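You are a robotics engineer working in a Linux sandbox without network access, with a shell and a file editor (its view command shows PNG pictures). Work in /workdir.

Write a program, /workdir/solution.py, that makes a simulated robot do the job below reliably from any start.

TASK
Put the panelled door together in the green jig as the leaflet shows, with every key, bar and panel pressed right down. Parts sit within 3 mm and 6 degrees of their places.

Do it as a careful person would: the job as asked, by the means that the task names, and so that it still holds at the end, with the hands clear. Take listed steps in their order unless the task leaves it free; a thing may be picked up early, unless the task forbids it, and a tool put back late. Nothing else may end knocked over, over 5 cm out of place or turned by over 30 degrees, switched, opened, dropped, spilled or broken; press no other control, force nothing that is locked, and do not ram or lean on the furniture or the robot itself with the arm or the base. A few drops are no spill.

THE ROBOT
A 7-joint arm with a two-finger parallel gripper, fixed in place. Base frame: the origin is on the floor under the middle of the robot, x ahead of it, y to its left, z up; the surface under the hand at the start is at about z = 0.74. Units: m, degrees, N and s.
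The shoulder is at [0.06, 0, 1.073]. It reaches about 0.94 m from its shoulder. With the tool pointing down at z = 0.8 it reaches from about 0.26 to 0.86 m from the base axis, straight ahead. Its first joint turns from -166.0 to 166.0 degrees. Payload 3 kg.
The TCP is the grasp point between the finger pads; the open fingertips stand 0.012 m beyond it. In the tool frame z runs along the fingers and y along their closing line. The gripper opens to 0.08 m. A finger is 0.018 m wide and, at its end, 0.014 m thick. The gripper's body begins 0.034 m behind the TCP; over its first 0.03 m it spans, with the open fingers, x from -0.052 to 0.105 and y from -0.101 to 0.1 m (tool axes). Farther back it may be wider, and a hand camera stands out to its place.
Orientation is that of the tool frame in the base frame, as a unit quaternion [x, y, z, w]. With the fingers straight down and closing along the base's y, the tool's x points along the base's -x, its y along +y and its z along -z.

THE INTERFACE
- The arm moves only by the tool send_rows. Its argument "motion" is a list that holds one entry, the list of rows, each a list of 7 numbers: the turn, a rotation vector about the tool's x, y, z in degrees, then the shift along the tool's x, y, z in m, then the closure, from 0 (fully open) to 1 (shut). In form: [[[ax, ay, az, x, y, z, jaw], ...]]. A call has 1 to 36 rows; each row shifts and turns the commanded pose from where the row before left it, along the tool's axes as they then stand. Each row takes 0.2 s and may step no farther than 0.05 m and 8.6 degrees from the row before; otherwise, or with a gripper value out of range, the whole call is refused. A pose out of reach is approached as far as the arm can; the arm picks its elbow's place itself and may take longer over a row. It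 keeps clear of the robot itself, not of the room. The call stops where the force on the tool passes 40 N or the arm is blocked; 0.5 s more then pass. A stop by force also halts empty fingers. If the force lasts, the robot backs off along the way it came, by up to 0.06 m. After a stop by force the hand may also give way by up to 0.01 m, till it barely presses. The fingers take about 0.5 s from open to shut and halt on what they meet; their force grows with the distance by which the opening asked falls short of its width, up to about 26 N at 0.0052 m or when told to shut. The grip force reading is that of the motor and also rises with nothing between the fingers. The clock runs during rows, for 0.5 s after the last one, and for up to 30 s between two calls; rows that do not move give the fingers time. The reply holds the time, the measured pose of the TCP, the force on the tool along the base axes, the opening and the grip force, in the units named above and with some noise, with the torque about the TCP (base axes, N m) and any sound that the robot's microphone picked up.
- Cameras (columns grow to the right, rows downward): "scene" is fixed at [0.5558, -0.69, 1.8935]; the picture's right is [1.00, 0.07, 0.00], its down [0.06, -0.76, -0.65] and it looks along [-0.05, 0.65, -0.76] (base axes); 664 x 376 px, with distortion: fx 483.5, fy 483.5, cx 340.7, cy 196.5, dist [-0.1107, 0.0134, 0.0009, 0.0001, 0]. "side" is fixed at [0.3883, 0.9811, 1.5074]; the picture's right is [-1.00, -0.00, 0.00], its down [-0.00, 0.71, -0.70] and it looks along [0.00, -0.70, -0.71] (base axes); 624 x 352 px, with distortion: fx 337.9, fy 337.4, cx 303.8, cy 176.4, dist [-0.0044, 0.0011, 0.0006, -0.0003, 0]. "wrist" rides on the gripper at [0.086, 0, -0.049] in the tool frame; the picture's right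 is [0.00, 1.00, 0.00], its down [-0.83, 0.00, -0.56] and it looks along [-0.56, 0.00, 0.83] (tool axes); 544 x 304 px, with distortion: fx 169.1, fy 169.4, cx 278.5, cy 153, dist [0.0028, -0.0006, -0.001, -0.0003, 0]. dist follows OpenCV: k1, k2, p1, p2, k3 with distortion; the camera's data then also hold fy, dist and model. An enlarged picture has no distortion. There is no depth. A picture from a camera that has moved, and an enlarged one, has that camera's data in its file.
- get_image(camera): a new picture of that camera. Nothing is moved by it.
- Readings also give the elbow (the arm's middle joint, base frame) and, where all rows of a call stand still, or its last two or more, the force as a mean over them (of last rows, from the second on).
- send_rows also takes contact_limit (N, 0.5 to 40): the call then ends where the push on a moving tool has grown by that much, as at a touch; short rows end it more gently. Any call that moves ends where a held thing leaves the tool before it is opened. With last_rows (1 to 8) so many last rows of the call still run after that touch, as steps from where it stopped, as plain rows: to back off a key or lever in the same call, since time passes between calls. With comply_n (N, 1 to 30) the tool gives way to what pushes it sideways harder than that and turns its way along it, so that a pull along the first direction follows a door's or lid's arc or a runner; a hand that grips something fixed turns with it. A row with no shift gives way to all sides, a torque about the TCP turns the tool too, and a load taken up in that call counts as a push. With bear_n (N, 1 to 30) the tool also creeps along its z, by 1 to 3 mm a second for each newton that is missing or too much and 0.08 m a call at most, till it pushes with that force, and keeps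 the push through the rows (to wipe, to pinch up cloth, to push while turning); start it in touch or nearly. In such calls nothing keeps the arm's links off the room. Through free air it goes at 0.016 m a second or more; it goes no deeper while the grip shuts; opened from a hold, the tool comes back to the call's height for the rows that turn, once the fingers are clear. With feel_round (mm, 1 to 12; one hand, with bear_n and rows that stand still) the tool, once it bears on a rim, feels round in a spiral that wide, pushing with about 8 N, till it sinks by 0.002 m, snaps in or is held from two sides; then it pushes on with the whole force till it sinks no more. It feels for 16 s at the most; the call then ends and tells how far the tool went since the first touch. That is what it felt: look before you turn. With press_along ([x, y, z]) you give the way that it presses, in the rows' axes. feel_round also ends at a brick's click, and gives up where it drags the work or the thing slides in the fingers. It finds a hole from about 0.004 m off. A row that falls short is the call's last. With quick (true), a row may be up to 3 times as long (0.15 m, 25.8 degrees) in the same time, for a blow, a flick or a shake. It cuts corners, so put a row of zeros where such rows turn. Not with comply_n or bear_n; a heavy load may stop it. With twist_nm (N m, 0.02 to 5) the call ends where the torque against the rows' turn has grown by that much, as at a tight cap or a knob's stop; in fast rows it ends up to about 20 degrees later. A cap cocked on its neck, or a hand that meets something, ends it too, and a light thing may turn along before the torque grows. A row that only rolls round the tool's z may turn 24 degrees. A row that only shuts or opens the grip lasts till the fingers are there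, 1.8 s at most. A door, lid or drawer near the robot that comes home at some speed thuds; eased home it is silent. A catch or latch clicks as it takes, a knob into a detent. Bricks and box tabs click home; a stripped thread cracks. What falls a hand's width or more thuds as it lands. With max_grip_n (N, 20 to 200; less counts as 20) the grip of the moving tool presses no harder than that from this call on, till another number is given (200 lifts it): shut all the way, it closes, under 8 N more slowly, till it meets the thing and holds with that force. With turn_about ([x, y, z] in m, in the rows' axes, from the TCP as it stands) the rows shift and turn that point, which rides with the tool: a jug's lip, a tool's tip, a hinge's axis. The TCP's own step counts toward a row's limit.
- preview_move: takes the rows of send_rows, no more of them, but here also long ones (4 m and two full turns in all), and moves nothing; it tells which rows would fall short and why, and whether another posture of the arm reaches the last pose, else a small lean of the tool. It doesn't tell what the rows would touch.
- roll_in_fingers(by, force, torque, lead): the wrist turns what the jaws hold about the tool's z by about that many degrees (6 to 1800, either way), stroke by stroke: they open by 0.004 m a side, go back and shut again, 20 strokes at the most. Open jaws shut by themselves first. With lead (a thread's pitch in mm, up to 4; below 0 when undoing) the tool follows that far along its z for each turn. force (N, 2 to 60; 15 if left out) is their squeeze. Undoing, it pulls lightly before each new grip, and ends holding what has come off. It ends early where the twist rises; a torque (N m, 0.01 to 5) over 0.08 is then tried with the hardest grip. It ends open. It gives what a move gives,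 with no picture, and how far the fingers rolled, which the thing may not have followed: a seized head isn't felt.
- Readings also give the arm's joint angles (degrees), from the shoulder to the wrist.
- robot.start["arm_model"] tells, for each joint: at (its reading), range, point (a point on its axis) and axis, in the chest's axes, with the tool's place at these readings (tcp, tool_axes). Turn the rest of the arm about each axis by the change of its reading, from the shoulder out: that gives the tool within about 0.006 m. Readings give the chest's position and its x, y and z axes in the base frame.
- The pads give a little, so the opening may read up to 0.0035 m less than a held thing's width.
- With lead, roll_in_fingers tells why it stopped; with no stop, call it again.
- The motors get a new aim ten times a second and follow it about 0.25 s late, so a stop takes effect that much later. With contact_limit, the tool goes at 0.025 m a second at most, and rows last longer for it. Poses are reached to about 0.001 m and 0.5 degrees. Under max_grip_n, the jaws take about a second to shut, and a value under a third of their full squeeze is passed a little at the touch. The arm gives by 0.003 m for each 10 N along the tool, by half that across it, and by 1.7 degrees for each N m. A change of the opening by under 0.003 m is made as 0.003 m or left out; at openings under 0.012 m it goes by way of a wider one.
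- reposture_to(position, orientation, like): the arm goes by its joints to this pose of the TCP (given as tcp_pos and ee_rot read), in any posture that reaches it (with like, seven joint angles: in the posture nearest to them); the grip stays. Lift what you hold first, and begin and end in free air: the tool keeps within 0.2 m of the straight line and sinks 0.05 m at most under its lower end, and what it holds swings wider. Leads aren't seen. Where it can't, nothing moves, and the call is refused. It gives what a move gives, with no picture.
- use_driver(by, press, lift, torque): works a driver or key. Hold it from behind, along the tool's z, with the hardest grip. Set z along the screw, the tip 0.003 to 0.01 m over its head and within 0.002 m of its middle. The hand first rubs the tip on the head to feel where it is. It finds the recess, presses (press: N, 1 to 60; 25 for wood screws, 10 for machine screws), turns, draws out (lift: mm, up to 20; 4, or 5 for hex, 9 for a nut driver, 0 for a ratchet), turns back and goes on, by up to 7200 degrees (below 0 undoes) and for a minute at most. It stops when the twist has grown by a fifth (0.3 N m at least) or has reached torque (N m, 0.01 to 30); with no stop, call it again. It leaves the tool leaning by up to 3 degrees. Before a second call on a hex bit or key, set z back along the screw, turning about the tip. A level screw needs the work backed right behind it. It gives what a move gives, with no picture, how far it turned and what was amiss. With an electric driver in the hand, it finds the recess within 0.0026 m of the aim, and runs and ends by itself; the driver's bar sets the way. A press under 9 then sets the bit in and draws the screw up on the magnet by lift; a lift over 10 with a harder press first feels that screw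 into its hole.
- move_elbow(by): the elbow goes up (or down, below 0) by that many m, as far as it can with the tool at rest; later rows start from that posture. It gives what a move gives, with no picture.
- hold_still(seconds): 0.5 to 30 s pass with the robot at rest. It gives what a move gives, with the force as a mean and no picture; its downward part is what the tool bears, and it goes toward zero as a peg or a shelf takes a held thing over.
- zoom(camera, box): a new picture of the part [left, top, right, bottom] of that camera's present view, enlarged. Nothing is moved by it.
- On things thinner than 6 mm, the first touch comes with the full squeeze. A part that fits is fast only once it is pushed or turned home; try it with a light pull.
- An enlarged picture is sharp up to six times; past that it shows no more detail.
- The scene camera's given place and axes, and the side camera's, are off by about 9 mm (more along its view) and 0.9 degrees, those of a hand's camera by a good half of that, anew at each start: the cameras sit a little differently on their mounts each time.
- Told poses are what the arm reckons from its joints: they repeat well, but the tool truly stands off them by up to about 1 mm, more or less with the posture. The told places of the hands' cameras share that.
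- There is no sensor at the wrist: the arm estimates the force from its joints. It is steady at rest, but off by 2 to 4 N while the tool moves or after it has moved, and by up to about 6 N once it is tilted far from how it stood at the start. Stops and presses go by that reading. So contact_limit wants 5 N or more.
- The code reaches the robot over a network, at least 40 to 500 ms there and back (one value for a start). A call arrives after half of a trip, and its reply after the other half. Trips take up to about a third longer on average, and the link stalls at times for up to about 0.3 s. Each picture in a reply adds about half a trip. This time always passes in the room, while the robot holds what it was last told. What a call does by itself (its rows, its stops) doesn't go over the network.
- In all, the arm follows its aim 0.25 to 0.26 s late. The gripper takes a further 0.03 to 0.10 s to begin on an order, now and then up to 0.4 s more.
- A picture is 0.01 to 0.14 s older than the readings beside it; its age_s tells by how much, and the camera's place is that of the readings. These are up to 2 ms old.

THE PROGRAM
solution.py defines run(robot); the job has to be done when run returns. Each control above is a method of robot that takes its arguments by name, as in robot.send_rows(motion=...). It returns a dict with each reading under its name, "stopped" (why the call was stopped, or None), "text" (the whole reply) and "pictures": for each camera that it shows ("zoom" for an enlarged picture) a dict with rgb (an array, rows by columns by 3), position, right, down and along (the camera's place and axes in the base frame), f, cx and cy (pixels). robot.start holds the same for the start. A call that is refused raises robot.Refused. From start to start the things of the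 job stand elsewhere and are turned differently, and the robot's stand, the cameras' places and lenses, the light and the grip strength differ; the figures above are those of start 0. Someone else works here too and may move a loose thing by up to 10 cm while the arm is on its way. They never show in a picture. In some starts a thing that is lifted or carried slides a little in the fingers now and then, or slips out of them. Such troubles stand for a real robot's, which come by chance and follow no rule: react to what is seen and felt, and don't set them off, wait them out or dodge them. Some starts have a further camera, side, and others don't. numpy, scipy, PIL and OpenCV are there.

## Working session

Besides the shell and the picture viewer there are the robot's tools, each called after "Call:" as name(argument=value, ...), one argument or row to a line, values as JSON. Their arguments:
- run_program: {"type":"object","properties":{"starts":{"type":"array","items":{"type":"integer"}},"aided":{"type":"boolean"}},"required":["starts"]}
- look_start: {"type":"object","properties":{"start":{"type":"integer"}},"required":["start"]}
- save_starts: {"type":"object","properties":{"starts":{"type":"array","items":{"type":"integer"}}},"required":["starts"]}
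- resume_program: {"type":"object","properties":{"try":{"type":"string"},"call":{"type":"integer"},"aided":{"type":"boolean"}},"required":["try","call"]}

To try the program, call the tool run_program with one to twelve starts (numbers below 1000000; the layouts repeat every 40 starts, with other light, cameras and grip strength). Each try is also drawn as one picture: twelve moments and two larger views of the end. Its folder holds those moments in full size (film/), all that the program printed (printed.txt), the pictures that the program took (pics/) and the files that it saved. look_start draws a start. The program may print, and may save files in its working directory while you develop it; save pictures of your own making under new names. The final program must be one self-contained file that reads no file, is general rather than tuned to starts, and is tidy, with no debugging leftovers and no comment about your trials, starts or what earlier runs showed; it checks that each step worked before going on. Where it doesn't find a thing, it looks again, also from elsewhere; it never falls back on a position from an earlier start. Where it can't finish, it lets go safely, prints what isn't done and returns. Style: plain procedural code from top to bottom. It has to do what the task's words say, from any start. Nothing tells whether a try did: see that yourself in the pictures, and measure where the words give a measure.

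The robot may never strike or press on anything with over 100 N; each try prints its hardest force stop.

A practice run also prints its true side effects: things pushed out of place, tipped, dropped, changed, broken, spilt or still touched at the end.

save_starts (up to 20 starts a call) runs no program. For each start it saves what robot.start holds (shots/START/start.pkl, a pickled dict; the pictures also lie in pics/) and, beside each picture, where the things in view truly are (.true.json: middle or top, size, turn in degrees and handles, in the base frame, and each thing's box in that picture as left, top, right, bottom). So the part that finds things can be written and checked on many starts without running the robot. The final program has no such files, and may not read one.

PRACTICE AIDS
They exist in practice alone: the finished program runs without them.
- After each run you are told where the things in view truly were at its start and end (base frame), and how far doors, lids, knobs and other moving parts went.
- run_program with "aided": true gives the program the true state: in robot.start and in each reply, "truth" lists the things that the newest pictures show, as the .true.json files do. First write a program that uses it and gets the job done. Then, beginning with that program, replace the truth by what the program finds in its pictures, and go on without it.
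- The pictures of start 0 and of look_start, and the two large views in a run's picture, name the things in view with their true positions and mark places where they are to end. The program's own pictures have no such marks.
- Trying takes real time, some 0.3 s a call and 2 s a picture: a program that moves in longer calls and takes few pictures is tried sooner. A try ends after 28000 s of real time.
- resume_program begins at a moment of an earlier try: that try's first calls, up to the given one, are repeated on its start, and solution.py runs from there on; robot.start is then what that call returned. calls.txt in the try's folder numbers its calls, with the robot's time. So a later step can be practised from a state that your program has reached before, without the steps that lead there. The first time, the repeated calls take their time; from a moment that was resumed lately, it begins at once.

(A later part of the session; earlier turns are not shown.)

Call:
run_program(
  starts=[0,1,4,5,8,9,10,12,13,14],
  aided=true,
)

```text
start 0: the program ran to its end; ended at 1816 s after 1184 calls; force stops 0; side effects: none; picture: runs/050_start0/film.png
truly, at the start (base frame, m): long mitred stile middle [0.199, 0.567, 0.757], turned 45.0 degrees; short mitred rail middle [0.324, 0.5, 0.757], turned 45.0 degrees; short cross bar middle [0.704, 0.065, 0.754], turned 45.0 degrees; long mitred stile middle [0.247, 0.519, 0.757], turned 45.0 degrees; short mitred rail middle [0.372, 0.451, 0.757], turned 45.0 degrees; short cross bar middle [0.732, 0.036, 0.754], turned 45.0 degrees; long middle bar middle [0.688, 0.11, 0.757], turned 45.0 degrees; walnut panel middle [0.737, -0.111, 0.758], turned -45.0 degrees; walnut panel middle [0.844, -0.006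, 0.758], turned -45.0 degrees; oak panel middle [0.79, -0.058, 0.758], turned -45.0 degrees; oak panel middle [0.857, 0.112, 0.758], turned -45.0 degrees; walnut panel middle [0.921, 0.058, 0.758], turned -116.0 degrees; walnut panel middle [0.679, -0.067, 0.758], turned -45.0 degrees; butterfly key middle [0.199, 0.368, 0.76], turned -55.0 degrees; butterfly key middle [0.23, 0.312, 0.76], turned -70.0 degrees; butterfly key middle [0.231, 0.399, 0.76], turned -39.0 degrees
truly, at the end (base frame, m): long mitred stile middle [0.477, 0.208, 0.763], turned -45.0 degrees; short mitred rail middle [0.451, 0.353, 0.763], turned -135.0 degrees; short cross bar middle [0.511, 0.293, 0.765], turned 45.0 degrees; long mitred stile middle [0.596, 0.326, 0.763], turned 135.0 degrees; short mitred rail middle [0.622, 0.182, 0.763], turned 45.0 degrees; short cross bar middle [0.563, 0.241, 0.765], turned 45.0 degrees; long middle bar middle [0.537, 0.267, 0.763], turned 135.0 degrees; walnut panel middle [0.459, 0.294, 0.769], turned -45.0 degrees; walnut panel middle [0.615, 0.241, 0.769], turned -45.0 degrees; oak panel middle [0.51, 0.241, 0.769], turned -45.0 degrees; oak panel middle [0.563, 0.293, 0.769], turned -45.0 degrees; walnut panel middle [0.563, 0.189, 0.769], turned -135.0 degrees; walnut panel middle [0.511, 0.346, 0.769], turned -45.0 degrees; butterfly key middle [0.511, 0.413, 0.771], turned 0.0 degrees; butterfly key middle [0.683, 0.241, 0.771], turned -90.0 degrees; butterfly key middle [0.39, 0.293, 0.771], turned -90.0 degrees
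real 2355 s; cpu 150 s; MB 379 calls 1184 placed 17

start 1: the program ran to its end; ended at 2073 s after 1214 calls; force stops 0; side effects: none; picture: runs/050_start1/film.png
truly, at the start (base frame, m): long mitred stile middle [0.447, 0.255, 0.757], turned -4.0 degrees; short mitred rail middle [0.48, 0.116, 0.757], turned -4.0 degrees; short cross bar middle [0.428, -0.453, 0.754], turned 2.0 degrees; long mitred stile middle [0.442, 0.187, 0.757], turned -4.0 degrees; short mitred rail middle [0.476, 0.049, 0.757], turned -4.0 degrees; short cross bar middle [0.429, -0.493, 0.754], turned 2.0 degrees; long middle bar middle [0.446, -0.408, 0.757], turned 2.0 degrees; walnut panel middle [0.334, -0.605, 0.758], turned -88.0 degrees; walnut panel middle [0.484, -0.599, 0.758], turned -88.0 degrees; oak panel middle [0.409, -0.602, 0.758], turned -88.0 degrees; oak panel middle [0.573, -0.521, 0.758], turned -88.0 degrees; walnut panel middle [0.574, -0.602, 0.758], turned -170.0 degrees; walnut panel middle [0.321, -0.533, 0.758], turned -88.0 degrees; butterfly key middle [0.283, 0.156, 0.76], turned 39.0 degrees; butterfly key middle [0.294, 0.066, 0.76], turned -96.0 degrees; butterfly key middle [0.334, 0.137, 0.76], turned -53.0 degrees
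truly, at the end (base frame, m): long mitred stile middle [0.383, -0.191, 0.763], turned -90.0 degrees; short mitred rail middle [0.467, -0.071, 0.763], turned -180.0 degrees; short cross bar middle [0.468, -0.154, 0.765], turned 0.0 degrees; long mitred stile middle [0.551, -0.191, 0.763], turned 90.0 degrees; short mitred rail middle [0.467, -0.312, 0.763], turned 0.0 degrees; short cross bar middle [0.467, -0.228, 0.765], turned 0.0 degrees; long middle bar middle [0.467, -0.192, 0.763], turned -90.0 degrees; walnut panel middle [0.43, -0.265, 0.769], turned -90.0 degrees; walnut panel middle [0.504, -0.265, 0.769], turned -90.0 degrees; oak panel middle [0.43, -0.192, 0.769], turned -90.0 degrees; oak panel middle [0.505, -0.192, 0.769], turned -90.0 degrees; walnut panel middle [0.504, -0.118, 0.769], turned 180.0 degrees; walnut panel middle [0.431, -0.117, 0.769], turned -90.0 degrees; butterfly key middle [0.383, -0.069, 0.771], turned -135.0 degrees; butterfly key middle [0.552, -0.069, 0.771], turned -45.0 degrees; butterfly key middle [0.382, -0.313, 0.771], turned -44.0 degrees
real 2513 s; cpu 159 s; MB 381 calls 1214 placed 17

start 4: the program ran to its end; ended at 1606 s after 1041 calls; force stops 0; side effects: none; picture: runs/050_start4/film.png
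truly, at the start (base frame, m): long mitred stile middle [0.263, 0.681, 0.757], turned 48.0 degrees; short mitred rail middle [0.353, 0.548, 0.757], turned 48.0 degrees; short cross bar middle [0.696, 0.111, 0.754], turned 46.0 degrees; long mitred stile middle [0.275, 0.563, 0.757], turned 48.0 degrees; short mitred rail middle [0.403, 0.502, 0.757], turned 48.0 degrees; short cross bar middle [0.724, 0.083, 0.754], turned 46.0 degrees; long middle bar middle [0.678, 0.156, 0.757], turned 46.0 degrees; walnut panel middle [0.732, -0.064, 0.758], turned -44.0 degrees; walnut panel middle [0.836, 0.044, 0.758], turned -44.0 degrees; oak panel middle [0.784, -0.01, 0.758], turned -44.0 degrees; oak panel middle [0.848, 0.161, 0.758], turned -44.0 degrees; walnut panel middle [0.932, 0.107, 0.758], turned -6.0 degrees; walnut panel middle [0.673, -0.021, 0.758], turned -44.0 degrees; butterfly key middle [0.235, 0.41, 0.76], turned -52.0 degrees; butterfly key middle [0.276, 0.372, 0.76], turned -44.0 degrees; butterfly key middle [0.265, 0.443, 0.76], turned -36.0 degrees
truly, at the end (base frame, m): long mitred stile middle [0.477, 0.279, 0.763], turned -45.0 degrees; short mitred rail middle [0.451, 0.424, 0.763], turned -135.0 degrees; short cross bar middle [0.563, 0.312, 0.765], turned 45.0 degrees; long mitred stile middle [0.596, 0.397, 0.763], turned 135.0 degrees; short mitred rail middle [0.622, 0.253, 0.763], turned 45.0 degrees; short cross bar middle [0.511, 0.364, 0.766], turned 45.0 degrees; long middle bar middle [0.537, 0.338, 0.763], turned 135.0 degrees; walnut panel middle [0.615, 0.312, 0.769], turned -45.0 degrees; walnut panel middle [0.51, 0.417, 0.769], turned -45.0 degrees; oak panel middle [0.51, 0.312, 0.769], turned -45.0 degrees; oak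 panel middle [0.562, 0.364, 0.769], turned -45.0 degrees; walnut panel middle [0.563, 0.26, 0.769], turned 45.0 degrees; walnut panel middle [0.458, 0.364, 0.769], turned -44.0 degrees; butterfly key middle [0.51, 0.484, 0.771], turned 0.0 degrees; butterfly key middle [0.682, 0.312, 0.771], turned -90.0 degrees; butterfly key middle [0.39, 0.364, 0.771], turned -90.0 degrees
real 2176 s; cpu 164 s; MB 381 calls 1041 placed 17

start 5: the program ran to its end; ended at 1686 s after 1000 calls; force stops 0; side effects: none; picture: runs/050_start5/film.png
truly, at the start (base frame, m): long mitred stile middle [0.171, 0.666, 0.757], turned 42.0 degrees; short mitred rail middle [0.292, 0.593, 0.757], turned 42.0 degrees; short cross bar middle [0.645, 0.16, 0.754], turned 46.0 degrees; long mitred stile middle [0.216, 0.616, 0.757], turned 42.0 degrees; short mitred rail middle [0.338, 0.542, 0.757], turned 42.0 degrees; short cross bar middle [0.674, 0.132, 0.754], turned 46.0 degrees; long middle bar middle [0.628, 0.205, 0.757], turned 46.0 degrees; walnut panel middle [0.682, -0.015, 0.758], turned -44.0 degrees; walnut panel middle [0.787, 0.093, 0.758], turned -44.0 degrees; oak panel middle [0.734, 0.039, 0.758], turned -44.0 degrees; oak panel middle [0.797, 0.211, 0.758], turned -44.0 degrees; walnut panel middle [0.839, 0.147, 0.758], turned -44.0 degrees; walnut panel middle [0.624, 0.028, 0.758], turned -44.0 degrees; butterfly key middle [0.16, 0.467, 0.76], turned -58.0 degrees; butterfly key middle [0.198, 0.425, 0.76], turned -50.0 degrees; butterfly key middle [0.194, 0.497, 0.76], turned -42.0 degrees
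truly, at the end (base frame, m): long mitred stile middle [0.441, 0.313, 0.763], turned -45.0 degrees; short mitred rail middle [0.415, 0.459, 0.763], turned -135.0 degrees; short cross bar middle [0.474, 0.399, 0.766], turned 45.0 degrees; long mitred stile middle [0.56, 0.432, 0.763], turned 135.0 degrees; short mitred rail middle [0.586, 0.288, 0.763], turned 45.0 degrees; short cross bar middle [0.527, 0.347, 0.767], turned 45.0 degrees; long middle bar middle [0.501, 0.373, 0.763], turned 135.0 degrees; walnut panel middle [0.579, 0.347, 0.769], turned -45.0 degrees; walnut panel middle [0.422, 0.399, 0.769], turned -45.0 degrees; oak panel middle [0.474, 0.347, 0.769], turned -45.0 degrees; oak panel middle [0.527, 0.399, 0.769], turned -45.0 degrees; walnut panel middle [0.527, 0.295, 0.769], turned -45.0 degrees; walnut panel middle [0.474, 0.452, 0.769], turned -45.0 degrees; butterfly key middle [0.474, 0.519, 0.771], turned 0.0 degrees; butterfly key middle [0.647, 0.347, 0.771], turned -90.0 degrees; butterfly key middle [0.354, 0.399, 0.771], turned -90.0 degrees
real 2139 s; cpu 119 s; MB 380 calls 1000 placed 17

start 8: the program ran to its end; ended at 1663 s after 917 calls; force stops 0; side effects: none; picture: runs/050_start8/film.png
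truly, at the start (base frame, m): long mitred stile middle [0.463, 0.368, 0.757], turned -5.0 degrees; short mitred rail middle [0.493, 0.229, 0.757], turned -5.0 degrees; short cross bar middle [0.408, -0.382, 0.754], turned 1.0 degrees; long mitred stile middle [0.457, 0.3, 0.757], turned -5.0 degrees; short mitred rail middle [0.487, 0.161, 0.757], turned -5.0 degrees; short cross bar middle [0.408, -0.422, 0.754], turned 1.0 degrees; long middle bar middle [0.427, -0.338, 0.757], turned 1.0 degrees; walnut panel middle [0.31, -0.532, 0.758], turned -89.0 degrees; walnut panel middle [0.46, -0.529, 0.758], turned -89.0 degrees; oak panel middle [0.385, -0.531, 0.758], turned -89.0 degrees; oak panel middle [0.551, -0.454, 0.758], turned -89.0 degrees; walnut panel middle [0.535, -0.528, 0.758], turned -89.0 degrees; walnut panel middle [0.299, -0.46, 0.758], turned -89.0 degrees; butterfly key middle [0.291, 0.233, 0.76], turned -157.0 degrees; butterfly key middle [0.306, 0.183, 0.76], turned -97.0 degrees; butterfly key middle [0.356, 0.235, 0.76], turned -89.0 degrees
truly, at the end (base frame, m): long mitred stile middle [0.381, -0.091, 0.763], turned -90.0 degrees; short mitred rail middle [0.465, 0.031, 0.763], turned 180.0 degrees; short cross bar middle [0.408, -0.383, 0.754], turned 1.0 degrees; long mitred stile middle [0.55, -0.091, 0.763], turned 90.0 degrees; short mitred rail middle [0.466, -0.212, 0.763], turned 0.0 degrees; short cross bar middle [0.408, -0.433, 0.754], turned 1.0 degrees; long middle bar middle [0.427, -0.338, 0.757], turned 1.0 degrees; walnut panel middle [0.31, -0.532, 0.758], turned -89.0 degrees; walnut panel middle [0.46, -0.53, 0.758], turned -89.0 degrees; oak panel middle [0.385, -0.531, 0.758], turned -89.0 degrees;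 oak panel middle [0.551, -0.454, 0.758], turned -89.0 degrees; walnut panel middle [0.535, -0.529, 0.758], turned -89.0 degrees; walnut panel middle [0.299, -0.461, 0.758], turned -89.0 degrees; butterfly key middle [0.435, -0.075, 0.761], turned 166.0 degrees; butterfly key middle [0.381, -0.212, 0.771], turned 136.0 degrees; butterfly key middle [0.551, 0.032, 0.771], turned -44.0 degrees
Not done: key, middle bar, cross bar, cross bar, oak panel, oak panel, walnut panel, walnut panel, walnut panel, walnut panel
real 1781 s; cpu 424 s; MB 380 calls 917 placed 7

start 9: the program ran to its end; ended at 1942 s after 1307 calls; force stops 0; side effects: none; picture: runs/050_start9/film.png
truly, at the start (base frame, m): long mitred stile middle [0.167, 0.664, 0.757], turned 44.0 degrees; short mitred rail middle [0.291, 0.595, 0.757], turned 44.0 degrees; short cross bar middle [0.655, 0.166, 0.754], turned 47.0 degrees; long mitred stile middle [0.214, 0.615, 0.757], turned 44.0 degrees; short mitred rail middle [0.338, 0.546, 0.757], turned 44.0 degrees; short cross bar middle [0.684, 0.139, 0.754], turned 47.0 degrees; long middle bar middle [0.636, 0.211, 0.757], turned 47.0 degrees; walnut panel middle [0.696, -0.008, 0.758], turned -43.0 degrees; walnut panel middle [0.798, 0.103, 0.758], turned -43.0 degrees; oak panel middle [0.747, 0.047, 0.758], turned -43.0 degrees; oak panel middle [0.805, 0.221, 0.758], turned -43.0 degrees; walnut panel middle [0.885, 0.159, 0.758], turned 133.0 degrees; walnut panel middle [0.636, 0.034, 0.758], turned -43.0 degrees; butterfly key middle [0.142, 0.472, 0.76], turned -103.0 degrees; butterfly key middle [0.209, 0.413, 0.76], turned -165.0 degrees; butterfly key middle [0.196, 0.496, 0.76], turned -40.0 degrees
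truly, at the end (base frame, m): long mitred stile middle [0.441, 0.314, 0.763], turned -45.0 degrees; short mitred rail middle [0.415, 0.459, 0.763], turned -135.0 degrees; short cross bar middle [0.475, 0.4, 0.766], turned 45.0 degrees; long mitred stile middle [0.56, 0.433, 0.763], turned 135.0 degrees; short mitred rail middle [0.586, 0.288, 0.763], turned 45.0 degrees; short cross bar middle [0.527, 0.348, 0.765], turned 45.0 degrees; long middle bar middle [0.501, 0.374, 0.763], turned 135.0 degrees; walnut panel middle [0.527, 0.295, 0.769], turned -45.0 degrees; walnut panel middle [0.475, 0.452, 0.769], turned -45.0 degrees; oak panel middle [0.527, 0.4, 0.769], turned -45.0 degrees; oak panel middle [0.475, 0.348, 0.769], turned -45.0 degrees; walnut panel middle [0.579, 0.348, 0.769], turned 135.0 degrees; walnut panel middle [0.423, 0.4, 0.769], turned -45.0 degrees; butterfly key middle [0.647, 0.347, 0.771], turned 90.0 degrees; butterfly key middle [0.355, 0.399, 0.771], turned 90.0 degrees; butterfly key middle [0.527, 0.227, 0.771], turned 1.0 degrees
real 2601 s; cpu 226 s; MB 379 calls 1307 placed 17

start 10: the program ran to its end; ended at 1451 s after 733 calls; force stops 0; side effects: none; picture: runs/050_start10/film.png
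truly, at the start (base frame, m): long mitred stile middle [0.292, 0.707, 0.757], turned 57.0 degrees; short mitred rail middle [0.396, 0.593, 0.757], turned 44.0 degrees; short cross bar middle [0.721, 0.155, 0.754], turned 46.0 degrees; long mitred stile middle [0.318, 0.612, 0.757], turned 44.0 degrees; short mitred rail middle [0.444, 0.544, 0.757], turned 44.0 degrees; short cross bar middle [0.75, 0.127, 0.754], turned 46.0 degrees; long middle bar middle [0.704, 0.2, 0.757], turned 46.0 degrees; walnut panel middle [0.757, -0.02, 0.758], turned -44.0 degrees; walnut panel middle [0.862, 0.088, 0.758], turned -44.0 degrees; oak panel middle [0.81, 0.034, 0.758], turned -44.0 degrees; oak panel middle [0.873, 0.205, 0.758], turned -44.0 degrees; walnut panel middle [0.915, 0.141, 0.758], turned -44.0 degrees; walnut panel middle [0.699, 0.024, 0.758], turned -44.0 degrees; butterfly key middle [0.261, 0.45, 0.76], turned -63.0 degrees; butterfly key middle [0.31, 0.421, 0.76], turned -48.0 degrees; butterfly key middle [0.302, 0.492, 0.76], turned -40.0 degrees
truly, at the end (base frame, m): long mitred stile middle [0.51, 0.312, 0.763], turned -45.0 degrees; short mitred rail middle [0.484, 0.458, 0.763], turned -135.0 degrees; short cross bar middle [0.721, 0.155, 0.754], turned 46.0 degrees; long mitred stile middle [0.629, 0.431, 0.763], turned 135.0 degrees; short mitred rail middle [0.656, 0.286, 0.763], turned 45.0 degrees; short cross bar middle [0.75, 0.127, 0.754], turned 46.0 degrees; long middle bar middle [0.61, 0.35, 0.775], turned 112.0 degrees; walnut panel middle [0.757, -0.02, 0.758], turned -44.0 degrees; walnut panel middle [0.862, 0.088, 0.758], turned -44.0 degrees; oak panel middle [0.81, 0.034, 0.758], turned -44.0 degrees; oak panel middle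 [0.873, 0.205, 0.758], turned -44.0 degrees; walnut panel middle [0.915, 0.141, 0.758], turned -44.0 degrees; walnut panel middle [0.699, 0.024, 0.758], turned -44.0 degrees; butterfly key middle [0.716, 0.346, 0.771], turned -90.0 degrees; butterfly key middle [0.543, 0.518, 0.771], turned 1.0 degrees; butterfly key middle [0.424, 0.398, 0.771], turned -89.0 degrees
Not done: middle bar, cross bar, cross bar, oak panel, oak panel, walnut panel, walnut panel, walnut panel, walnut panel
real 1805 s; cpu 555 s; MB 380 calls 733 placed 8

start 12: the program ran to its end; ended at 1675 s after 1124 calls; force stops 0; side effects: none; picture: runs/050_start12/film.png
truly, at the start (base frame, m): long mitred stile middle [0.16, 0.539, 0.757], turned 44.0 degrees; short mitred rail middle [0.285, 0.471, 0.757], turned 44.0 degrees; short cross bar middle [0.626, 0.025, 0.754], turned 45.0 degrees; long mitred stile middle [0.208, 0.49, 0.757], turned 44.0 degrees; short mitred rail middle [0.333, 0.423, 0.757], turned 44.0 degrees; short cross bar middle [0.654, -0.003, 0.754], turned 45.0 degrees; long middle bar middle [0.609, 0.07, 0.757], turned 45.0 degrees; walnut panel middle [0.66, -0.15, 0.758], turned -45.0 degrees; walnut panel middle [0.766, -0.044, 0.758], turned -45.0 degrees; oak panel middle [0.713, -0.097, 0.758], turned -45.0 degrees; oak panel middle [0.779, 0.073, 0.758], turned -45.0 degrees; walnut panel middle [0.819, 0.009, 0.758], turned -45.0 degrees; walnut panel middle [0.602, -0.107, 0.758], turned -45.0 degrees; butterfly key middle [0.16, 0.339, 0.76], turned -56.0 degrees; butterfly key middle [0.199, 0.299, 0.76], turned -48.0 degrees; butterfly key middle [0.192, 0.371, 0.76], turned -40.0 degrees
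truly, at the end (base frame, m): long mitred stile middle [0.405, 0.208, 0.763], turned -45.0 degrees; short mitred rail middle [0.379, 0.353, 0.763], turned -135.0 degrees; short cross bar middle [0.491, 0.241, 0.765], turned 45.0 degrees; long mitred stile middle [0.524, 0.327, 0.763], turned 135.0 degrees; short mitred rail middle [0.55, 0.182, 0.763], turned 45.0 degrees; short cross bar middle [0.438, 0.294, 0.766], turned 45.0 degrees; long middle bar middle [0.465, 0.268, 0.763], turned 135.0 degrees; walnut panel middle [0.386, 0.294, 0.769], turned -45.0 degrees; walnut panel middle [0.543, 0.241, 0.769], turned -45.0 degrees; oak panel middle [0.439, 0.242, 0.769], turned -45.0 degrees; oak panel middle [0.491, 0.294, 0.769], turned -45.0 degrees; walnut panel middle [0.491, 0.189, 0.769], turned -45.0 degrees; walnut panel middle [0.439, 0.346, 0.769], turned -45.0 degrees; butterfly key middle [0.319, 0.294, 0.771], turned -90.0 degrees; butterfly key middle [0.439, 0.413, 0.771], turned -1.0 degrees; butterfly key middle [0.491, 0.121, 0.771], turned 0.0 degrees
real 2308 s; cpu 153 s; MB 394 calls 1124 placed 17

start 13: the program ran to its end; ended at 1162 s after 709 calls; force stops 0; side effects: none; picture: runs/050_start13/film.png
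truly, at the start (base frame, m): long mitred stile middle [0.14, 0.645, 0.757], turned 43.0 degrees; short mitred rail middle [0.264, 0.573, 0.757], turned 43.0 degrees; short cross bar middle [0.629, 0.135, 0.754], turned 38.0 degrees; long mitred stile middle [0.187, 0.595, 0.757], turned 43.0 degrees; short mitred rail middle [0.31, 0.523, 0.757], turned 43.0 degrees; short cross bar middle [0.653, 0.103, 0.754], turned 38.0 degrees; long middle bar middle [0.617, 0.182, 0.757], turned 38.0 degrees; walnut panel middle [0.641, -0.043, 0.758], turned -52.0 degrees; walnut panel middle [0.759, 0.049, 0.758], turned -52.0 degrees; oak panel middle [0.7, 0.003, 0.758], turned -52.0 degrees; oak panel middle [0.786, 0.164, 0.758], turned -52.0 degrees; walnut panel middle [0.861, 0.105, 0.758], turned 143.0 degrees; walnut panel middle [0.589, 0.007, 0.758], turned -52.0 degrees; butterfly key middle [0.134, 0.446, 0.76], turned -57.0 degrees; butterfly key middle [0.172, 0.404, 0.76], turned -49.0 degrees; butterfly key middle [0.167, 0.476, 0.76], turned -41.0 degrees
truly, at the end (base frame, m): long mitred stile middle [0.404, 0.276, 0.763], turned -45.0 degrees; short mitred rail middle [0.55, 0.251, 0.763], turned 45.0 degrees; short cross bar middle [0.629, 0.135, 0.754], turned 38.0 degrees; long mitred stile middle [0.524, 0.396, 0.763], turned 135.0 degrees; short mitred rail middle [0.378, 0.422, 0.763], turned -135.0 degrees; short cross bar middle [0.653, 0.103, 0.754], turned 38.0 degrees; long middle bar middle [0.617, 0.182, 0.757], turned 38.0 degrees; walnut panel middle [0.641, -0.043, 0.758], turned -52.0 degrees; walnut panel middle [0.759, 0.049, 0.758], turned -52.0 degrees; oak panel middle [0.7, 0.003, 0.758], turned -52.0 degrees; oak panel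 middle [0.786, 0.164, 0.758], turned -52.0 degrees; walnut panel middle [0.861, 0.105, 0.758], turned 143.0 degrees; walnut panel middle [0.589, 0.007, 0.758], turned -52.0 degrees; butterfly key middle [0.438, 0.483, 0.771], turned 1.0 degrees; butterfly key middle [0.61, 0.31, 0.771], turned -90.0 degrees; butterfly key middle [0.49, 0.189, 0.771], turned 1.0 degrees
Not done: key, middle bar, cross bar, cross bar, oak panel, oak panel, walnut panel, walnut panel, walnut panel, walnut panel
real 1271 s; cpu 261 s; MB 379 calls 709 placed 7

start 14: the program ran to its end; ended at 1079 s after 638 calls; force stops 0; side effects: none; picture: runs/050_start14/film.png
truly, at the start (base frame, m): long mitred stile middle [0.451, 0.322, 0.757], turned -2.0 degrees; short mitred rail middle [0.488, 0.184, 0.757], turned -2.0 degrees; short cross bar middle [0.409, -0.41, 0.754], turned 2.0 degrees; long mitred stile middle [0.449, 0.254, 0.757], turned -2.0 degrees; short mitred rail middle [0.486, 0.117, 0.757], turned -2.0 degrees; short cross bar middle [0.41, -0.45, 0.754], turned 2.0 degrees; long middle bar middle [0.427, -0.365, 0.757], turned 2.0 degrees; walnut panel middle [0.313, -0.561, 0.758], turned -88.0 degrees; walnut panel middle [0.463, -0.556, 0.758], turned -88.0 degrees; oak panel middle [0.388, -0.559, 0.758], turned -88.0 degrees; oak panel middle [0.553, -0.479, 0.758], turned -88.0 degrees; walnut panel middle [0.538, -0.554, 0.758], turned -88.0 degrees; walnut panel middle [0.301, -0.489, 0.758], turned -88.0 degrees; butterfly key middle [0.303, 0.215, 0.76], turned -96.0 degrees; butterfly key middle [0.28, 0.138, 0.76], turned -14.0 degrees; butterfly key middle [0.341, 0.207, 0.76], turned -35.0 degrees
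truly, at the end (base frame, m): long mitred stile middle [0.382, -0.141, 0.763], turned -90.0 degrees; short mitred rail middle [0.466, -0.019, 0.763], turned -180.0 degrees; short cross bar middle [0.409, -0.41, 0.754], turned 2.0 degrees; long mitred stile middle [0.55, -0.14, 0.763], turned 90.0 degrees; short mitred rail middle [0.466, -0.262, 0.763], turned 0.0 degrees; short cross bar middle [0.41, -0.45, 0.754], turned 2.0 degrees; long middle bar middle [0.455, 0.324, 0.756], turned 117.0 degrees; walnut panel middle [0.313, -0.561, 0.758], turned -88.0 degrees; walnut panel middle [0.463, -0.556, 0.758], turned -88.0 degrees; oak panel middle [0.388, -0.559, 0.758], turned -88.0 degrees; oak panel middle [0.553, -0.479, 0.758], turned -88.0 degrees; walnut panel middle [0.538, -0.554, 0.758], turned -88.0 degrees; walnut panel middle [0.301, -0.489, 0.758], turned -88.0 degrees; butterfly key middle [0.381, -0.263, 0.771], turned -44.0 degrees; butterfly key middle [0.551, -0.262, 0.771], turned 47.0 degrees; butterfly key middle [0.38, -0.019, 0.771], turned -136.0 degrees
Not done: middle bar, cross bar, cross bar, oak panel, oak panel, walnut panel, walnut panel, walnut panel, walnut panel
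real 1284 s; cpu 259 s; MB 380 calls 638 placed 8
```

```bash
cd /workdir && for r in 0 1 4 5 8 9 10 12 13 14; do echo "== $r"; grep -E '=====|LOST|DROP|plan (shift|None)|rolled|slid|-- call' runs/050_start$r/dbg.txt | cut -c1-100 | awk '/=====/{if(n>1)print "   rounds",n; s=$0; n=0; next} /-- call/{n++; next} /DROP|LOST/{print s, $0; next} /plan None/{printf " None"; next} /plan shift/{printf " shift"; next} /rolled/{printf " roll"; next} /slid/{printf " slid"} END{if(n>1)print "   rounds",n}' ; done
```

```text
== 0
17|v8 ===== 0 stile 33|v12 DROP stile [-275.87   26.68   42.77] 41.68
   rounds 2
349|v74 ===== 8 middle bar 365|v78 DROP middle bar [88.71  1.71 42.21] 104.96
 None slid shift   rounds 6
552|v112 ===== 9 cross bar 566|v115 DROP cross bar [-61.13  -4.95  42.46] 41.86
   rounds 2
631|v125 ===== 10 cross bar 659|v134 DROP cross bar [149.11  -2.97  43.38] 101.34
   rounds 2
 shift   rounds 2
   rounds 2
888|v182 ===== 15 walnut panel 902|v185 DROP walnut panel [215.66  48.81  42.73] 119.39
   rounds 2
 shift   rounds 2
== 1
130|v30 ===== 3 rail 144|v33 DROP rail [-135.59   22.13   41.35] 103.45
   rounds 2
325|v74 ===== 7 key 342|v77 DROP key [-147.8   -67.66   51.55] 108.92
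 shift shift shift   rounds 5
441|v100 ===== 8 middle bar 457|v104 DROP middle bar [88.65 -6.5  41.29] 106.45
 None slid shift   rounds 4
625|v133 ===== 10 cross bar 639|v136 DROP cross bar [173.82  -9.67  41.03] 60.34
   rounds 3
768|v161 ===== 11 oak panel 782|v164 DROP oak panel [124.86  81.66  43.34] 103.08
   rounds 2
855|v183 ===== 13 walnut panel 869|v186 DROP walnut panel [-88.1   22.36  42.41] 62.88
   rounds 2
905|v196 ===== 14 walnut panel 921|v200 DROP walnut panel [191.59 -64.62  42.85] 48.25
   rounds 2
== 4
317|v65 ===== 8 middle bar 333|v69 DROP middle bar [-19.1   -1.46  41.24] 38.92
   rounds 2
402|v81 ===== 9 cross bar 452|v102 DROP cross bar [-39.61  -0.46  41.59] 109.30
   rounds 4
 shift614|v137 ===== 11 oak panel 628|v140 DROP oak panel [248.15  -5.88  42.19] 54.90
   rounds 2
 shift   rounds 2
== 5
56|v16 ===== 1 stile 71|v20 LOST stile [  0.57 -84.15  14.97]
   rounds 2
311|v65 ===== 8 middle bar 327|v69 DROP middle bar [-19.86  -0.11  42.57] 37.64
   rounds 2
392|v78 ===== 9 cross bar 406|v81 DROP cross bar [-55.42  -0.6   42.43] 109.07
   rounds 2
479|v93 ===== 10 cross bar 517|v107 DROP cross bar [15.07 -1.06 42.13] 57.78
   rounds 2
619|v126 ===== 12 oak panel 644|v134 DROP oak panel [184.42 -57.87  43.26] 84.21
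   rounds 3
== 8
55|v16 ===== 1 stile 69|v19 DROP stile [ 14.39 -97.98  44.59] 104.64
   rounds 2
150|v36 ===== 3 rail 166|v40 DROP rail [-89.22   5.76  43.17] 72.13
   rounds 2
255|v60 ===== 5 key 273|v63 DROP key [-170.97   39.82   41.72] 123.07
 shift   rounds 3
369|v99 ===== 6 key 383|v102 DROP key [112.16 -81.96  43.4 ] 121.15
 shift   rounds 4
 shift shift shift shift shift   rounds 14
== 9
53|v16 ===== 1 stile 65|v19 LOST stile [-441.67  -27.7    34.86]
   rounds 2
181|v40 ===== 4 key 195|v43 DROP key [140.76  88.49  43.37] 87.05
   rounds 3
 shift350|v87 ===== 7 key 368|v92 DROP key [-294.21 -135.24   54.53] 40.76
 shift   rounds 3
498|v117 ===== 9 cross bar 512|v120 DROP cross bar [-39.77  -0.37  42.58] 105.38
   rounds 2
 None slid   rounds 4
   rounds 2
923|v196 ===== 12 oak panel 937|v199 DROP oak panel [165.32  59.12  41.98] 98.09
   rounds 2
 shift   rounds 2
== 10
319|v65 ===== 8 middle bar 335|v69 DROP middle bar [-19.85  -0.23  42.65] 60.52
 None   rounds 14
== 12
94|v23 ===== 2 rail 108|v26 DROP rail [123.82  -0.07  41.7 ] 119.13
   rounds 2
   rounds 2
492|v101 ===== 9 cross bar 506|v104 DROP cross bar [11.39  1.15 42.07] 108.62
   rounds 3
 shift roll   rounds 3
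874|v188 ===== 16 walnut panel 888|v191 DROP walnut panel [281.13  40.58  42.91] 109.94
   rounds 2
== 13
17|v8 ===== 0 stile 33|v12 DROP stile [-125.6    72.87   42.51] 77.66
   rounds 2
111|v29 ===== 2 rail 125|v32 DROP rail [-65.15  44.21  42.71] 56.80
   rounds 2
211|v49 ===== 4 key 235|v57 DROP key [141.48  87.51  42.88] 72.78
   rounds 3
 None None None None None None None None None None None None None None   rounds 14
== 14
316|v65 ===== 8 middle bar 332|v69 DROP middle bar [-19.57  -0.86  41.58] 91.77
 shift shift shift shift shift shift shift shift shift   rounds 14
```

```bash
cd /workdir && f() { awk "/===== $2 /{f=1} f" runs/050_start$1/dbg.txt | grep -E 'DROP|LOST|plan|examine|rated|grip|last look|-- call|rolled|slid' | cut -c1-150 | head -$3; }; echo 8; f 8 7 45; echo 10; f 10 8 30; echo 13; f 13 7 12; echo 14; f 14 8 45
```

```text
8
474|v129 -- call 472
476|v130 rated key 1.00/0.37 1.00/0.30 1.00/0.29 1.00/0.26 1.00/0.26
478|v131 rated key 1.00/0.32 1.00/0.28 1.00/0.25 1.00/0.22 1.00/0.22
480|v132 rated key 1.00/0.32 1.00/0.32 1.00/0.26 1.00/0.23 1.00/0.23
482|v133 rated key 1.00/0.34 1.00/0.33 1.00/0.32 1.00/0.32 1.00/0.30
484|v134 rated key 1.00/0.60 1.00/0.58 1.00/0.55 1.00/0.52 1.00/0.52
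488|v136 examine key [ 451.8  -513.17  752.1 ] 86.20 0.29 moved 25.06
490|v137 rated key 1.00/0.56 1.00/0.55 1.00/0.55 1.00/0.51 1.00/0.51
494|v139 examine key [ 443.36 -518.63  764.67] 90.07 0.43 moved 20.06
498|v141 examine key [ 443.33 -521.73  753.63] 88.87 0.42 moved 11.19
500|v142 rated key 1.00/0.54 1.00/0.52 1.00/0.52 1.00/0.50 1.00/0.49
504|v144 examine key [ 482.48 -509.3   751.97] 2.95 0.26 moved 4.14
506|v145 rated key 1.00/0.91 1.00/0.75 1.00/0.75 1.00/0.61 1.00/0.53
510|v147 examine key [ 547.5  -239.19  777.75] 88.08 0.37 moved 22.92
514|v149 examine key [ 542.15 -242.82  783.64] 106.70 0.39 moved 6.12
514|v149 -- call 512
516|v150 rated key 1.00/0.34 1.00/0.29 1.00/0.28 1.00/0.28 1.00/0.25
518|v151 rated key 1.00/0.31 1.00/0.28 1.00/0.25 1.00/0.23 1.00/0.20
520|v152 rated key 1.00/0.30 1.00/0.29 1.00/0.28 1.00/0.23 1.00/0.22
522|v153 rated key 1.00/0.35 1.00/0.33 1.00/0.31 1.00/0.30 1.00/0.29
524|v154 rated key 1.00/0.55 1.00/0.51 1.00/0.51 1.00/0.50 1.00/0.49
528|v156 examine key [ 517.79 -517.39  765.23] 89.94 0.37 moved 22.37
532|v158 examine key [ 529.1  -511.03  774.12] 92.17 0.36 moved 10.53
534|v159 rated key 1.00/0.58 1.00/0.54 1.00/0.54 1.00/0.52 1.00/0.48
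538|v161 examine key [ 518.17 -510.02  751.74] 87.45 0.37 moved 18.75
542|v163 examine key [ 538.75 -517.21  740.84] 4.17 0.35 moved 11.83
544|v164 rated key 1.00/0.54 1.00/0.53 1.00/0.51 1.00/0.49 1.00/0.48
548|v166 examine key [ 327.55 -500.14  768.75] 87.20 0.31 moved 27.83
552|v168 examine key [ 326.06 -508.93  758.57] 88.68 0.31 moved 14.00
554|v169 rated key 1.00/0.58 1.00/0.57 1.00/0.56 1.00/0.55 1.00/0.54
558|v171 examine key [ 543.04 -535.38  755.22] 101.52 0.25 moved 21.96
558|v171 -- call 556
560|v172 rated key 1.00/0.35 1.00/0.29 1.00/0.28 1.00/0.27 1.00/0.27
562|v173 rated key 1.00/0.30 1.00/0.29 1.00/0.25 1.00/0.22 1.00/0.21
564|v174 rated key 1.00/0.31 1.00/0.30 1.00/0.27 1.00/0.26 1.00/0.24
566|v175 rated key 1.00/0.35 1.00/0.32 1.00/0.31 1.00/0.30 1.00/0.29
568|v176 rated key 1.00/0.50 1.00/0.50 1.00/0.49 1.00/0.48 1.00/0.46
572|v178 examine key [ 282.64 -448.91  765.43] 89.10 0.35 moved 17.13
576|v180 examine key [ 290.75 -436.52  754.65] 90.22 0.32 moved 18.27
578|v181 rated key 1.00/0.61 1.00/0.56 1.00/0.56 1.00/0.52 1.00/0.51
582|v183 examine key [ 474.53 -535.26  773.6 ] 90.67 0.19 moved 22.70
584|v184 rated key 1.00/0.57 1.00/0.53 1.00/0.51 1.00/0.51 1.00/0.51
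588|v186 examine key [ 393.19 -561.92  745.01] 88.23 0.24 moved 21.01
590|v187 rated key 1.00/0.80 1.00/0.79 1.00/0.51 1.00/0.49 1.00/0.49
594|v189 examine key [ 520.66 -243.06  779.81] 91.81 0.34 moved 12.94
10
319|v65 -- call 319
321|v66 rated middle bar 0.77/0.78 0.26/0.64 0.14/0.70 0.23/0.28 0.22/0.26
321|v66 rated cross bar 0.88/1.07 0.83/1.00 0.66/0.38 0.36/0.40 0.47/0.29 0.28/0.47
321|v66 rated oak panel 0.85/0.73 0.83/0.56 0.83/0.30 0.77/0.27 0.62/0.25 0.53/0.23
321|v66 rated walnut panel 0.83/0.92 0.77/0.92 0.49/0.94 0.51/0.90 0.29/0.25 0.24/0.26
325|v68 examine middle bar [703.68 200.98 748.66] 1.23 0.74 moved 1.06
325|v68 plan fit [  0.   0.  19.   0. 180.   0.] (12, 10)
328|v69 last look [703.56 200.75 749.05] 0.16 0.54
332|v69 grip 11.50 [ 0.23  0.41  0.45 -0.02 -0.26  0.08] [-0.7  1.  -0.4]
335|v69 DROP middle bar [-19.85  -0.23  42.65] 60.52
336|v69 -- call 336
340|v71 examine middle bar [587.5  392.91 780.94] 41.11 0.26 moved 29.11
342|v72 rated middle bar 0.58/0.38 0.31/0.49 0.24/0.53 0.23/0.33 0.16/0.35
342|v72 rated cross bar 0.84/0.45 0.67/0.54 0.23/0.53 0.35/0.35 0.21/0.54 0.29/0.33
342|v72 rated walnut panel 0.26/0.24 0.21/0.23 0.22/0.22 0.12/0.21
346|v74 examine middle bar [609.41 350.88 769.41] 5.28 0.48 moved 2.84
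350|v76 examine middle bar [611.37 350.47 766.01] 6.53 0.42 moved 3.87
352|v77 rated middle bar 0.28/0.52 0.25/0.42 0.21/0.48 0.25/0.33 0.14/0.32
352|v77 rated cross bar 0.77/0.49 0.64/0.55 0.59/0.57 0.48/0.44 0.49/0.32 0.11/0.54
352|v77 rated oak panel 0.66/0.52 0.72/0.35 0.70/0.29 0.32/0.24
352|v77 rated walnut panel 0.70/0.90 0.79/0.63 0.76/0.48 0.72/0.31 0.27/0.27 0.24/0.26 0.20/0.22 0.12/0.24
356|v79 examine middle bar [429.94 490.72 748.13] 17.82 0.20 moved 9.11
358|v80 rated middle bar 0.26/0.50 0.30/0.23 0.28/0.25 0.24/0.27 0.25/0.21
358|v80 rated cross bar 0.63/0.53 0.50/0.37 0.29/0.52 0.35/0.37 0.38/0.33 0.29/0.29
358|v80 rated walnut panel 0.24/0.24 0.26/0.20
360|v81 rated middle bar 0.30/0.63 0.19/0.58 0.30/0.29 0.28/0.26 0.20/0.27
360|v81 rated cross bar 0.83/1.00 0.91/0.88 0.34/0.47 0.47/0.28 0.35/0.37 0.27/0.29
360|v81 rated oak panel 0.89/0.73 0.85/0.57 0.81/0.30 0.80/0.28 0.55/0.23 0.42/0.24
360|v81 rated walnut panel 0.80/0.92 0.80/0.92 0.74/0.91 0.47/0.93
364|v83 examine middle bar [681.72 275.02 761.83] 6.03 0.30 moved 18.13
13
383|v97 -- call 383
388|v99 examine key [629.37 395.92 745.67] 88.65 0.66 moved 23.55
397|v101 examine key [617.39 417.49 746.24] 89.84 0.67 moved 0.65
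397|v101 plan None None None
397|v101 -- call 397
400|v102 rated key 1.00/0.55 1.00/0.36 1.00/0.29 1.00/0.27 1.00/0.26
404|v104 examine key [306.41 365.18 764.89] 12.41 0.28 moved 7.86
406|v105 rated key 1.00/0.91 1.00/0.42 1.00/0.37 1.00/0.36 1.00/0.34
411|v107 examine key [629.27 396.   745.91] 88.85 0.66 moved 23.33
420|v109 examine key [617.78 417.97 745.54] 90.42 0.68 moved 0.77
420|v109 plan None None None
420|v109 -- call 420
14
316|v65 -- call 314
318|v66 rated middle bar 0.70/0.93 0.40/0.74 0.38/0.56 0.25/0.45 0.13/0.79
318|v66 rated cross bar 0.94/1.25 0.96/1.15 0.48/0.60 0.39/0.69 0.39/0.33 0.14/0.50
318|v66 rated oak panel 0.96/0.72 0.93/0.70 0.90/0.26 0.77/0.28 0.81/0.26 0.68/0.23
318|v66 rated walnut panel 0.90/0.98 0.81/0.93 0.77/0.95 0.54/0.95 0.50/0.32 0.25/0.28
322|v68 examine middle bar [ 426.82 -364.99  747.53] 2.70 0.79 moved 2.31
322|v68 plan fit [  0.   0.  19.   0. 180.   0.] (12, 10)
325|v69 last look [ 426.63 -364.98  747.74] 2.31 0.80
329|v69 grip 11.20 [-0.19 -0.46  0.03 -0.11 -0.   -0.26] [-0.2 -0.6  0.7]
332|v69 DROP middle bar [-19.57  -0.86  41.58] 91.77
333|v69 -- call 331
337|v71 examine middle bar [ 478.3  -133.08  797.77] 141.75 0.29 moved 27.34
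339|v72 rated middle bar 0.33/0.56 0.25/0.67 0.40/0.39 0.29/0.44 0.16/0.49
339|v72 rated cross bar 0.55/0.41 0.25/0.70 0.24/0.69 0.22/0.69 0.19/0.51 0.15/0.50
339|v72 rated oak panel 0.28/0.22 0.21/0.24
339|v72 rated walnut panel 0.35/0.25 0.28/0.28 0.21/0.31 0.26/0.21 0.24/0.23 0.22/0.22 0.21/0.23 0.17/0.24
343|v74 examine middle bar [ 621.97 -271.33  751.1 ] 114.66 0.24 moved 12.21
345|v75 rated middle bar 0.45/0.62 0.32/0.65 0.34/0.59 0.29/0.54 0.31/0.49
345|v75 rated cross bar 0.84/0.93 0.82/0.84 0.55/0.61 0.44/0.56 0.28/0.51 0.26/0.49
345|v75 rated oak panel 0.95/0.76 0.29/0.36 0.32/0.25 0.28/0.21
345|v75 rated walnut panel 0.28/0.34 0.32/0.29 0.36/0.20 0.20/0.22
349|v77 examine middle bar [ 461.59 -207.01  779.35] 110.25 0.77 moved 3.67
349|v77 plan shift [-2.18 21.08  9.   89.91  4.64  4.64] (np.float64(18.000000000000114), 8)
352|v78 last look [ 462.01 -206.62  778.72] 110.43 0.84
356|v78 grip 3.80 [-0.58 -0.18 -0.32 -0.1   0.07  0.08] [-1.5 -1.6  3. ]
361|v79 rated middle bar 0.45/0.54 0.34/0.49 0.15/0.69 0.21/0.48 0.19/0.45
361|v79 rated cross bar 0.72/0.66 0.68/0.50 0.36/0.75 0.36/0.53 0.26/0.71 0.24/0.70
361|v79 rated oak panel 0.90/0.67 0.31/0.22 0.24/0.23
361|v79 rated walnut panel 0.32/0.33 0.29/0.30 0.29/0.28 0.33/0.24 0.29/0.25 0.27/0.21 0.22/0.23
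361|v79 -- call 359
365|v81 examine middle bar [ 445.56 -457.71  754.97] 105.13 0.34 moved 4.00
369|v83 examine middle bar [ 444.85 -457.69  754.26] 104.12 0.31 moved 0.92
371|v84 rated middle bar 0.34/0.73 0.28/0.60 0.42/0.37 0.26/0.45 0.26/0.40
371|v84 rated cross bar 0.93/1.13 0.96/0.92 0.40/0.74 0.62/0.38 0.44/0.42 0.36/0.46
371|v84 rated oak panel 0.94/0.74 0.92/0.73 0.86/0.26 0.80/0.28 0.70/0.27 0.68/0.24
371|v84 rated walnut panel 0.84/0.98 0.80/0.95 0.75/0.95 0.60/0.94 0.34/0.32 0.31/0.31 0.19/0.24 0.19/0.20
375|v86 examine middle bar [ 729.93 -400.29  757.77] 179.30 0.26 moved 12.44
377|v87 rated middle bar 0.30/0.44 0.24/0.36 0.21/0.36 0.16/0.33 0.15/0.34
377|v87 rated cross bar 0.61/0.69 0.45/0.44 0.38/0.49 0.25/0.64 0.27/0.31 0.25/0.33
377|v87 rated oak panel 0.95/0.80 0.75/0.27 0.68/0.26
377|v87 rated walnut panel 0.75/1.03
381|v89 examine middle bar [ 388.41 -586.7   752.4 ] 27.72 0.28 moved 10.43
383|v90 rated middle bar 0.29/0.77 0.33/0.66 0.34/0.55 0.36/0.44 0.18/0.61
383|v90 rated cross bar 0.96/1.20 0.95/0.94 0.26/1.08 0.37/0.69 0.43/0.37 0.30/0.48
383|v90 rated oak panel 0.96/0.76 0.95/0.61 0.94/0.32 0.93/0.28 0.90/0.27 0.39/0.26
```

```bash
cd /workdir && cat dev/show2.py dev/lib.py; awk "/===== 4 /{f=1} /===== 5 /{f=0} f" runs/050_start13/dbg.txt | grep -E 'DROP|LOST|plan|examine|rated|grip|last look|-- call|rolled|slid' | cut -c1-150
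```

```text
exec(open('/workdir/dev/lib.py').read())
ims=[]; sc=float(sys.argv[3])
for run,ks in eval(sys.argv[1]):
    D=load(run)
    for k in ks:
        v=D['views'][abs(k)]; d=[p for n,p in D['draws'] if n==k]
        ims.append(draw(v,(d[-1] if d else []),sc,flip='tool' in v,text=run[4:]+' '+str(k)))
mont(ims,int(sys.argv[2]),'/tmp/a.png')
import glob,pickle,sys,time,json
for f in sorted(glob.glob('/workdir/src/*.py')): exec(compile(open(f).read(),f,'exec'))
sys.path.insert(0,'/workdir/dev'); from mont import mont
np.set_printoptions(suppress=True,linewidth=200,precision=2)
world['models']=kit_models()
def draw(v,bodies,sc=1.5,flip=True,text=None):
    im=cv2.resize(np.ascontiguousarray(v['image'].clip(0,255).astype(np.uint8)[...,::-1]),None,fx=sc,fy=sc,interpolation=cv2.INTER_CUBIC)
    B=[(world['models'][n] if isinstance(n,str) else n,T) for n,T in bodies]
    for k,(m,T) in enumerate(B):
        uv=edges_of(v,m,T,B[:k]+B[k+1:])[1]
        for u in ((uv+.5)*sc-.5): cv2.circle(im,(int(round(u[0]*16)),int(round(u[1]*16))),8,(255,0,255),-1,cv2.LINE_AA,4)
    im=np.ascontiguousarray(im[::-1,::-1]) if flip else im
    if text: cv2.putText(im,text,(4,14),0,0.45,(0,255,255),1)
    return im
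def survey_views(s):
    st=pickle.load(open(f'/workdir/shots/{s}/start.pkl','rb')); note(st)
    arm['told mount']=arm['mount']=inv(arm['tool'])@told_pose(st['pictures']['wrist']); arm['offset']=np.zeros(3)
    J,L=pickle.load(open(f'/workdir/runs/009_start{s}/log.pkl','rb')); V=[]
    for v in L:
        w=dict(image=v['rgb'].astype(np.float32),f=v['f'],centre=v['c'],told=v['told'],eye=v['told'],fingers=[],tag=v['tag'],reading=v['tool'],opening=v['opening'])
        if v['tag']!='scene': mount_view(w)
        V.append(w)
    return V
S12=[0,1,6,11,12,15,17,18,21,26,31,35]
def truth(s):
    out={}
    for c in ('scene','side','wrist'):
        for t in json.load(open(f'/workdir/shots/{s}/pics/000_{c}.true.json'))['things']: out[(t['name'],tuple(t['centre']))]=t
    return list(out.values())
NAME={'short mitred rail':'rail','long middle bar':'middle bar','butterfly key':'key','oak panel':'oak panel','long mitred stile':'stile','short cross bar':'cross bar','walnut panel':'walnut panel'}
def views32():
    P=pickle.load(open('/workdir/runs/008_start32/pics.pkl','rb')); X,B,E=pickle.load(open('/workdir/dev/ba3.pkl','rb'))[:3]
    V=[dict(image=p['rgb'].astype(np.float32),f=p['f'],centre=np.array([p['cx'],p['cy']])-.5,eye=told_pose(p)@twist(e)@X['X'],fingers=[],tag=p['tag']) for p,e in zip(P,E)]
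    N={'cross':'cross bar','middle':'middle bar','panel':'oak panel'}
    return V,[(N.get(n,n),T) for n,T in B]
def dbg(*a): pass
dbg_view=dbg_draw=dbg_snap=dbg
class LazyViews(list):
    def __getitem__(s,n):
        v=list.__getitem__(s,n)
        if 'fingers' not in v:
            v['image']=v['image'].astype(np.float32) if 'image' in v else cv2.imread(s.pics[n])[...,::-1].astype(np.float32)
            if 'reading' in v: mount_view(v)
            else: v['fingers']=[]
        return v
def load(run):
    f=sorted(glob.glob(f'/workdir/runs/{run}/dbg.pkl') or glob.glob(f'/workdir/runs/{run}*/dbg.pkl'))[0]
    D=pickle.load(open(f,'rb')); world.update(absent=[],wary=0); world.update(D['world']); world['placed']=world['placed'] if isinstance(world['placed'],dict) else dict(enumerate(world['placed'])); arm.update(D['arm']); arm['model']['shoulder']=(arm['model']['chest']+arm['model']['point'][0])[:2]
    D['views']=LazyViews(D['views']); D['views'].pics=sorted(glob.glob(f[:-7]+'pics/*_zoom.png'),key=lambda p:int(p.split('/')[-1].split('_')[0]))
    return D
211|v49 -- call 211
215|v51 examine key [310.37 351.91 784.65] 91.42 0.32 moved 13.51
219|v53 examine key [291.51 366.43 778.28] 90.28 0.45 moved 6.92
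221|v54 rated key 1.00/0.57 1.00/0.51 1.00/0.49 1.00/0.49 1.00/0.48 1.00/0.44 1.00/0.42 1.00/0.42
225|v56 examine key [204.39 434.71 746.08] 0.38 0.80 moved 3.34
225|v56 plan fit [  0.     0.    26.5  127.28 127.28  -0.  ] (24, 10)
228|v57 last look [204.11 434.3  748.  ] 0.26 0.78
232|v57 grip 23.30 [-0.02 -0.28 -0.5  -0.1  -0.05 -0.17] [-0.7  0.   0.9]
235|v57 DROP key [141.48  87.51  42.88] 72.78
236|v57 -- call 236
240|v59 examine key [627.74 303.22 783.85] 88.71 0.25 moved 11.45
242|v60 rated key 1.00/0.69 1.00/0.66 1.00/0.62 1.00/0.61 1.00/0.57 1.00/0.56 1.00/0.55 1.00/0.53
246|v62 examine key [562.98  -5.38 754.38] 90.06 0.40 moved 17.91
250|v64 examine key [552.15  19.98 749.11] 89.85 0.28 moved 7.90
252|v65 rated key 1.00/0.59 1.00/0.56 1.00/0.55 1.00/0.52 1.00/0.51 1.00/0.51 1.00/0.50 1.00/0.50
256|v67 examine key [709.51 -19.24 750.6 ] 90.22 0.24 moved 13.32
258|v68 rated key 1.00/0.62 1.00/0.60 1.00/0.60 1.00/0.57 1.00/0.52 1.00/0.52 1.00/0.52 1.00/0.52
262|v70 examine key [593.82 -15.66 752.89] 90.08 0.35 moved 7.90
266|v72 examine key [593.86 -17.92 756.04] 93.04 0.37 moved 3.47
266|v72 -- call 266
268|v73 rated key 1.00/0.65 1.00/0.64 1.00/0.55 1.00/0.53 1.00/0.47 1.00/0.34 1.00/0.30 1.00/0.27
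272|v75 examine key [171.22 403.67 747.26] 0.33 0.67 moved 2.32
272|v75 plan fit [  0.     0.    26.5  127.28 127.28  -0.  ] (24, 10)
275|v76 last look [170.74 403.5  748.35] 0.08 0.83
279|v76 grip 23.30 [ 0.16  0.16 -0.05  0.13  0.29 -0.01] [ 0.4 -0.1  2.1]
```

```bash
cd /workdir && export OMP_NUM_THREADS=1 && python dev/show2.py "[('050_start13',[-102,100,101]),('050_start10',[-72,73,74]),('050_start14',[-72,76,78]),('050_start8',[-133,-134,-145])]" 3 0.95
```

```text
(no output)
```

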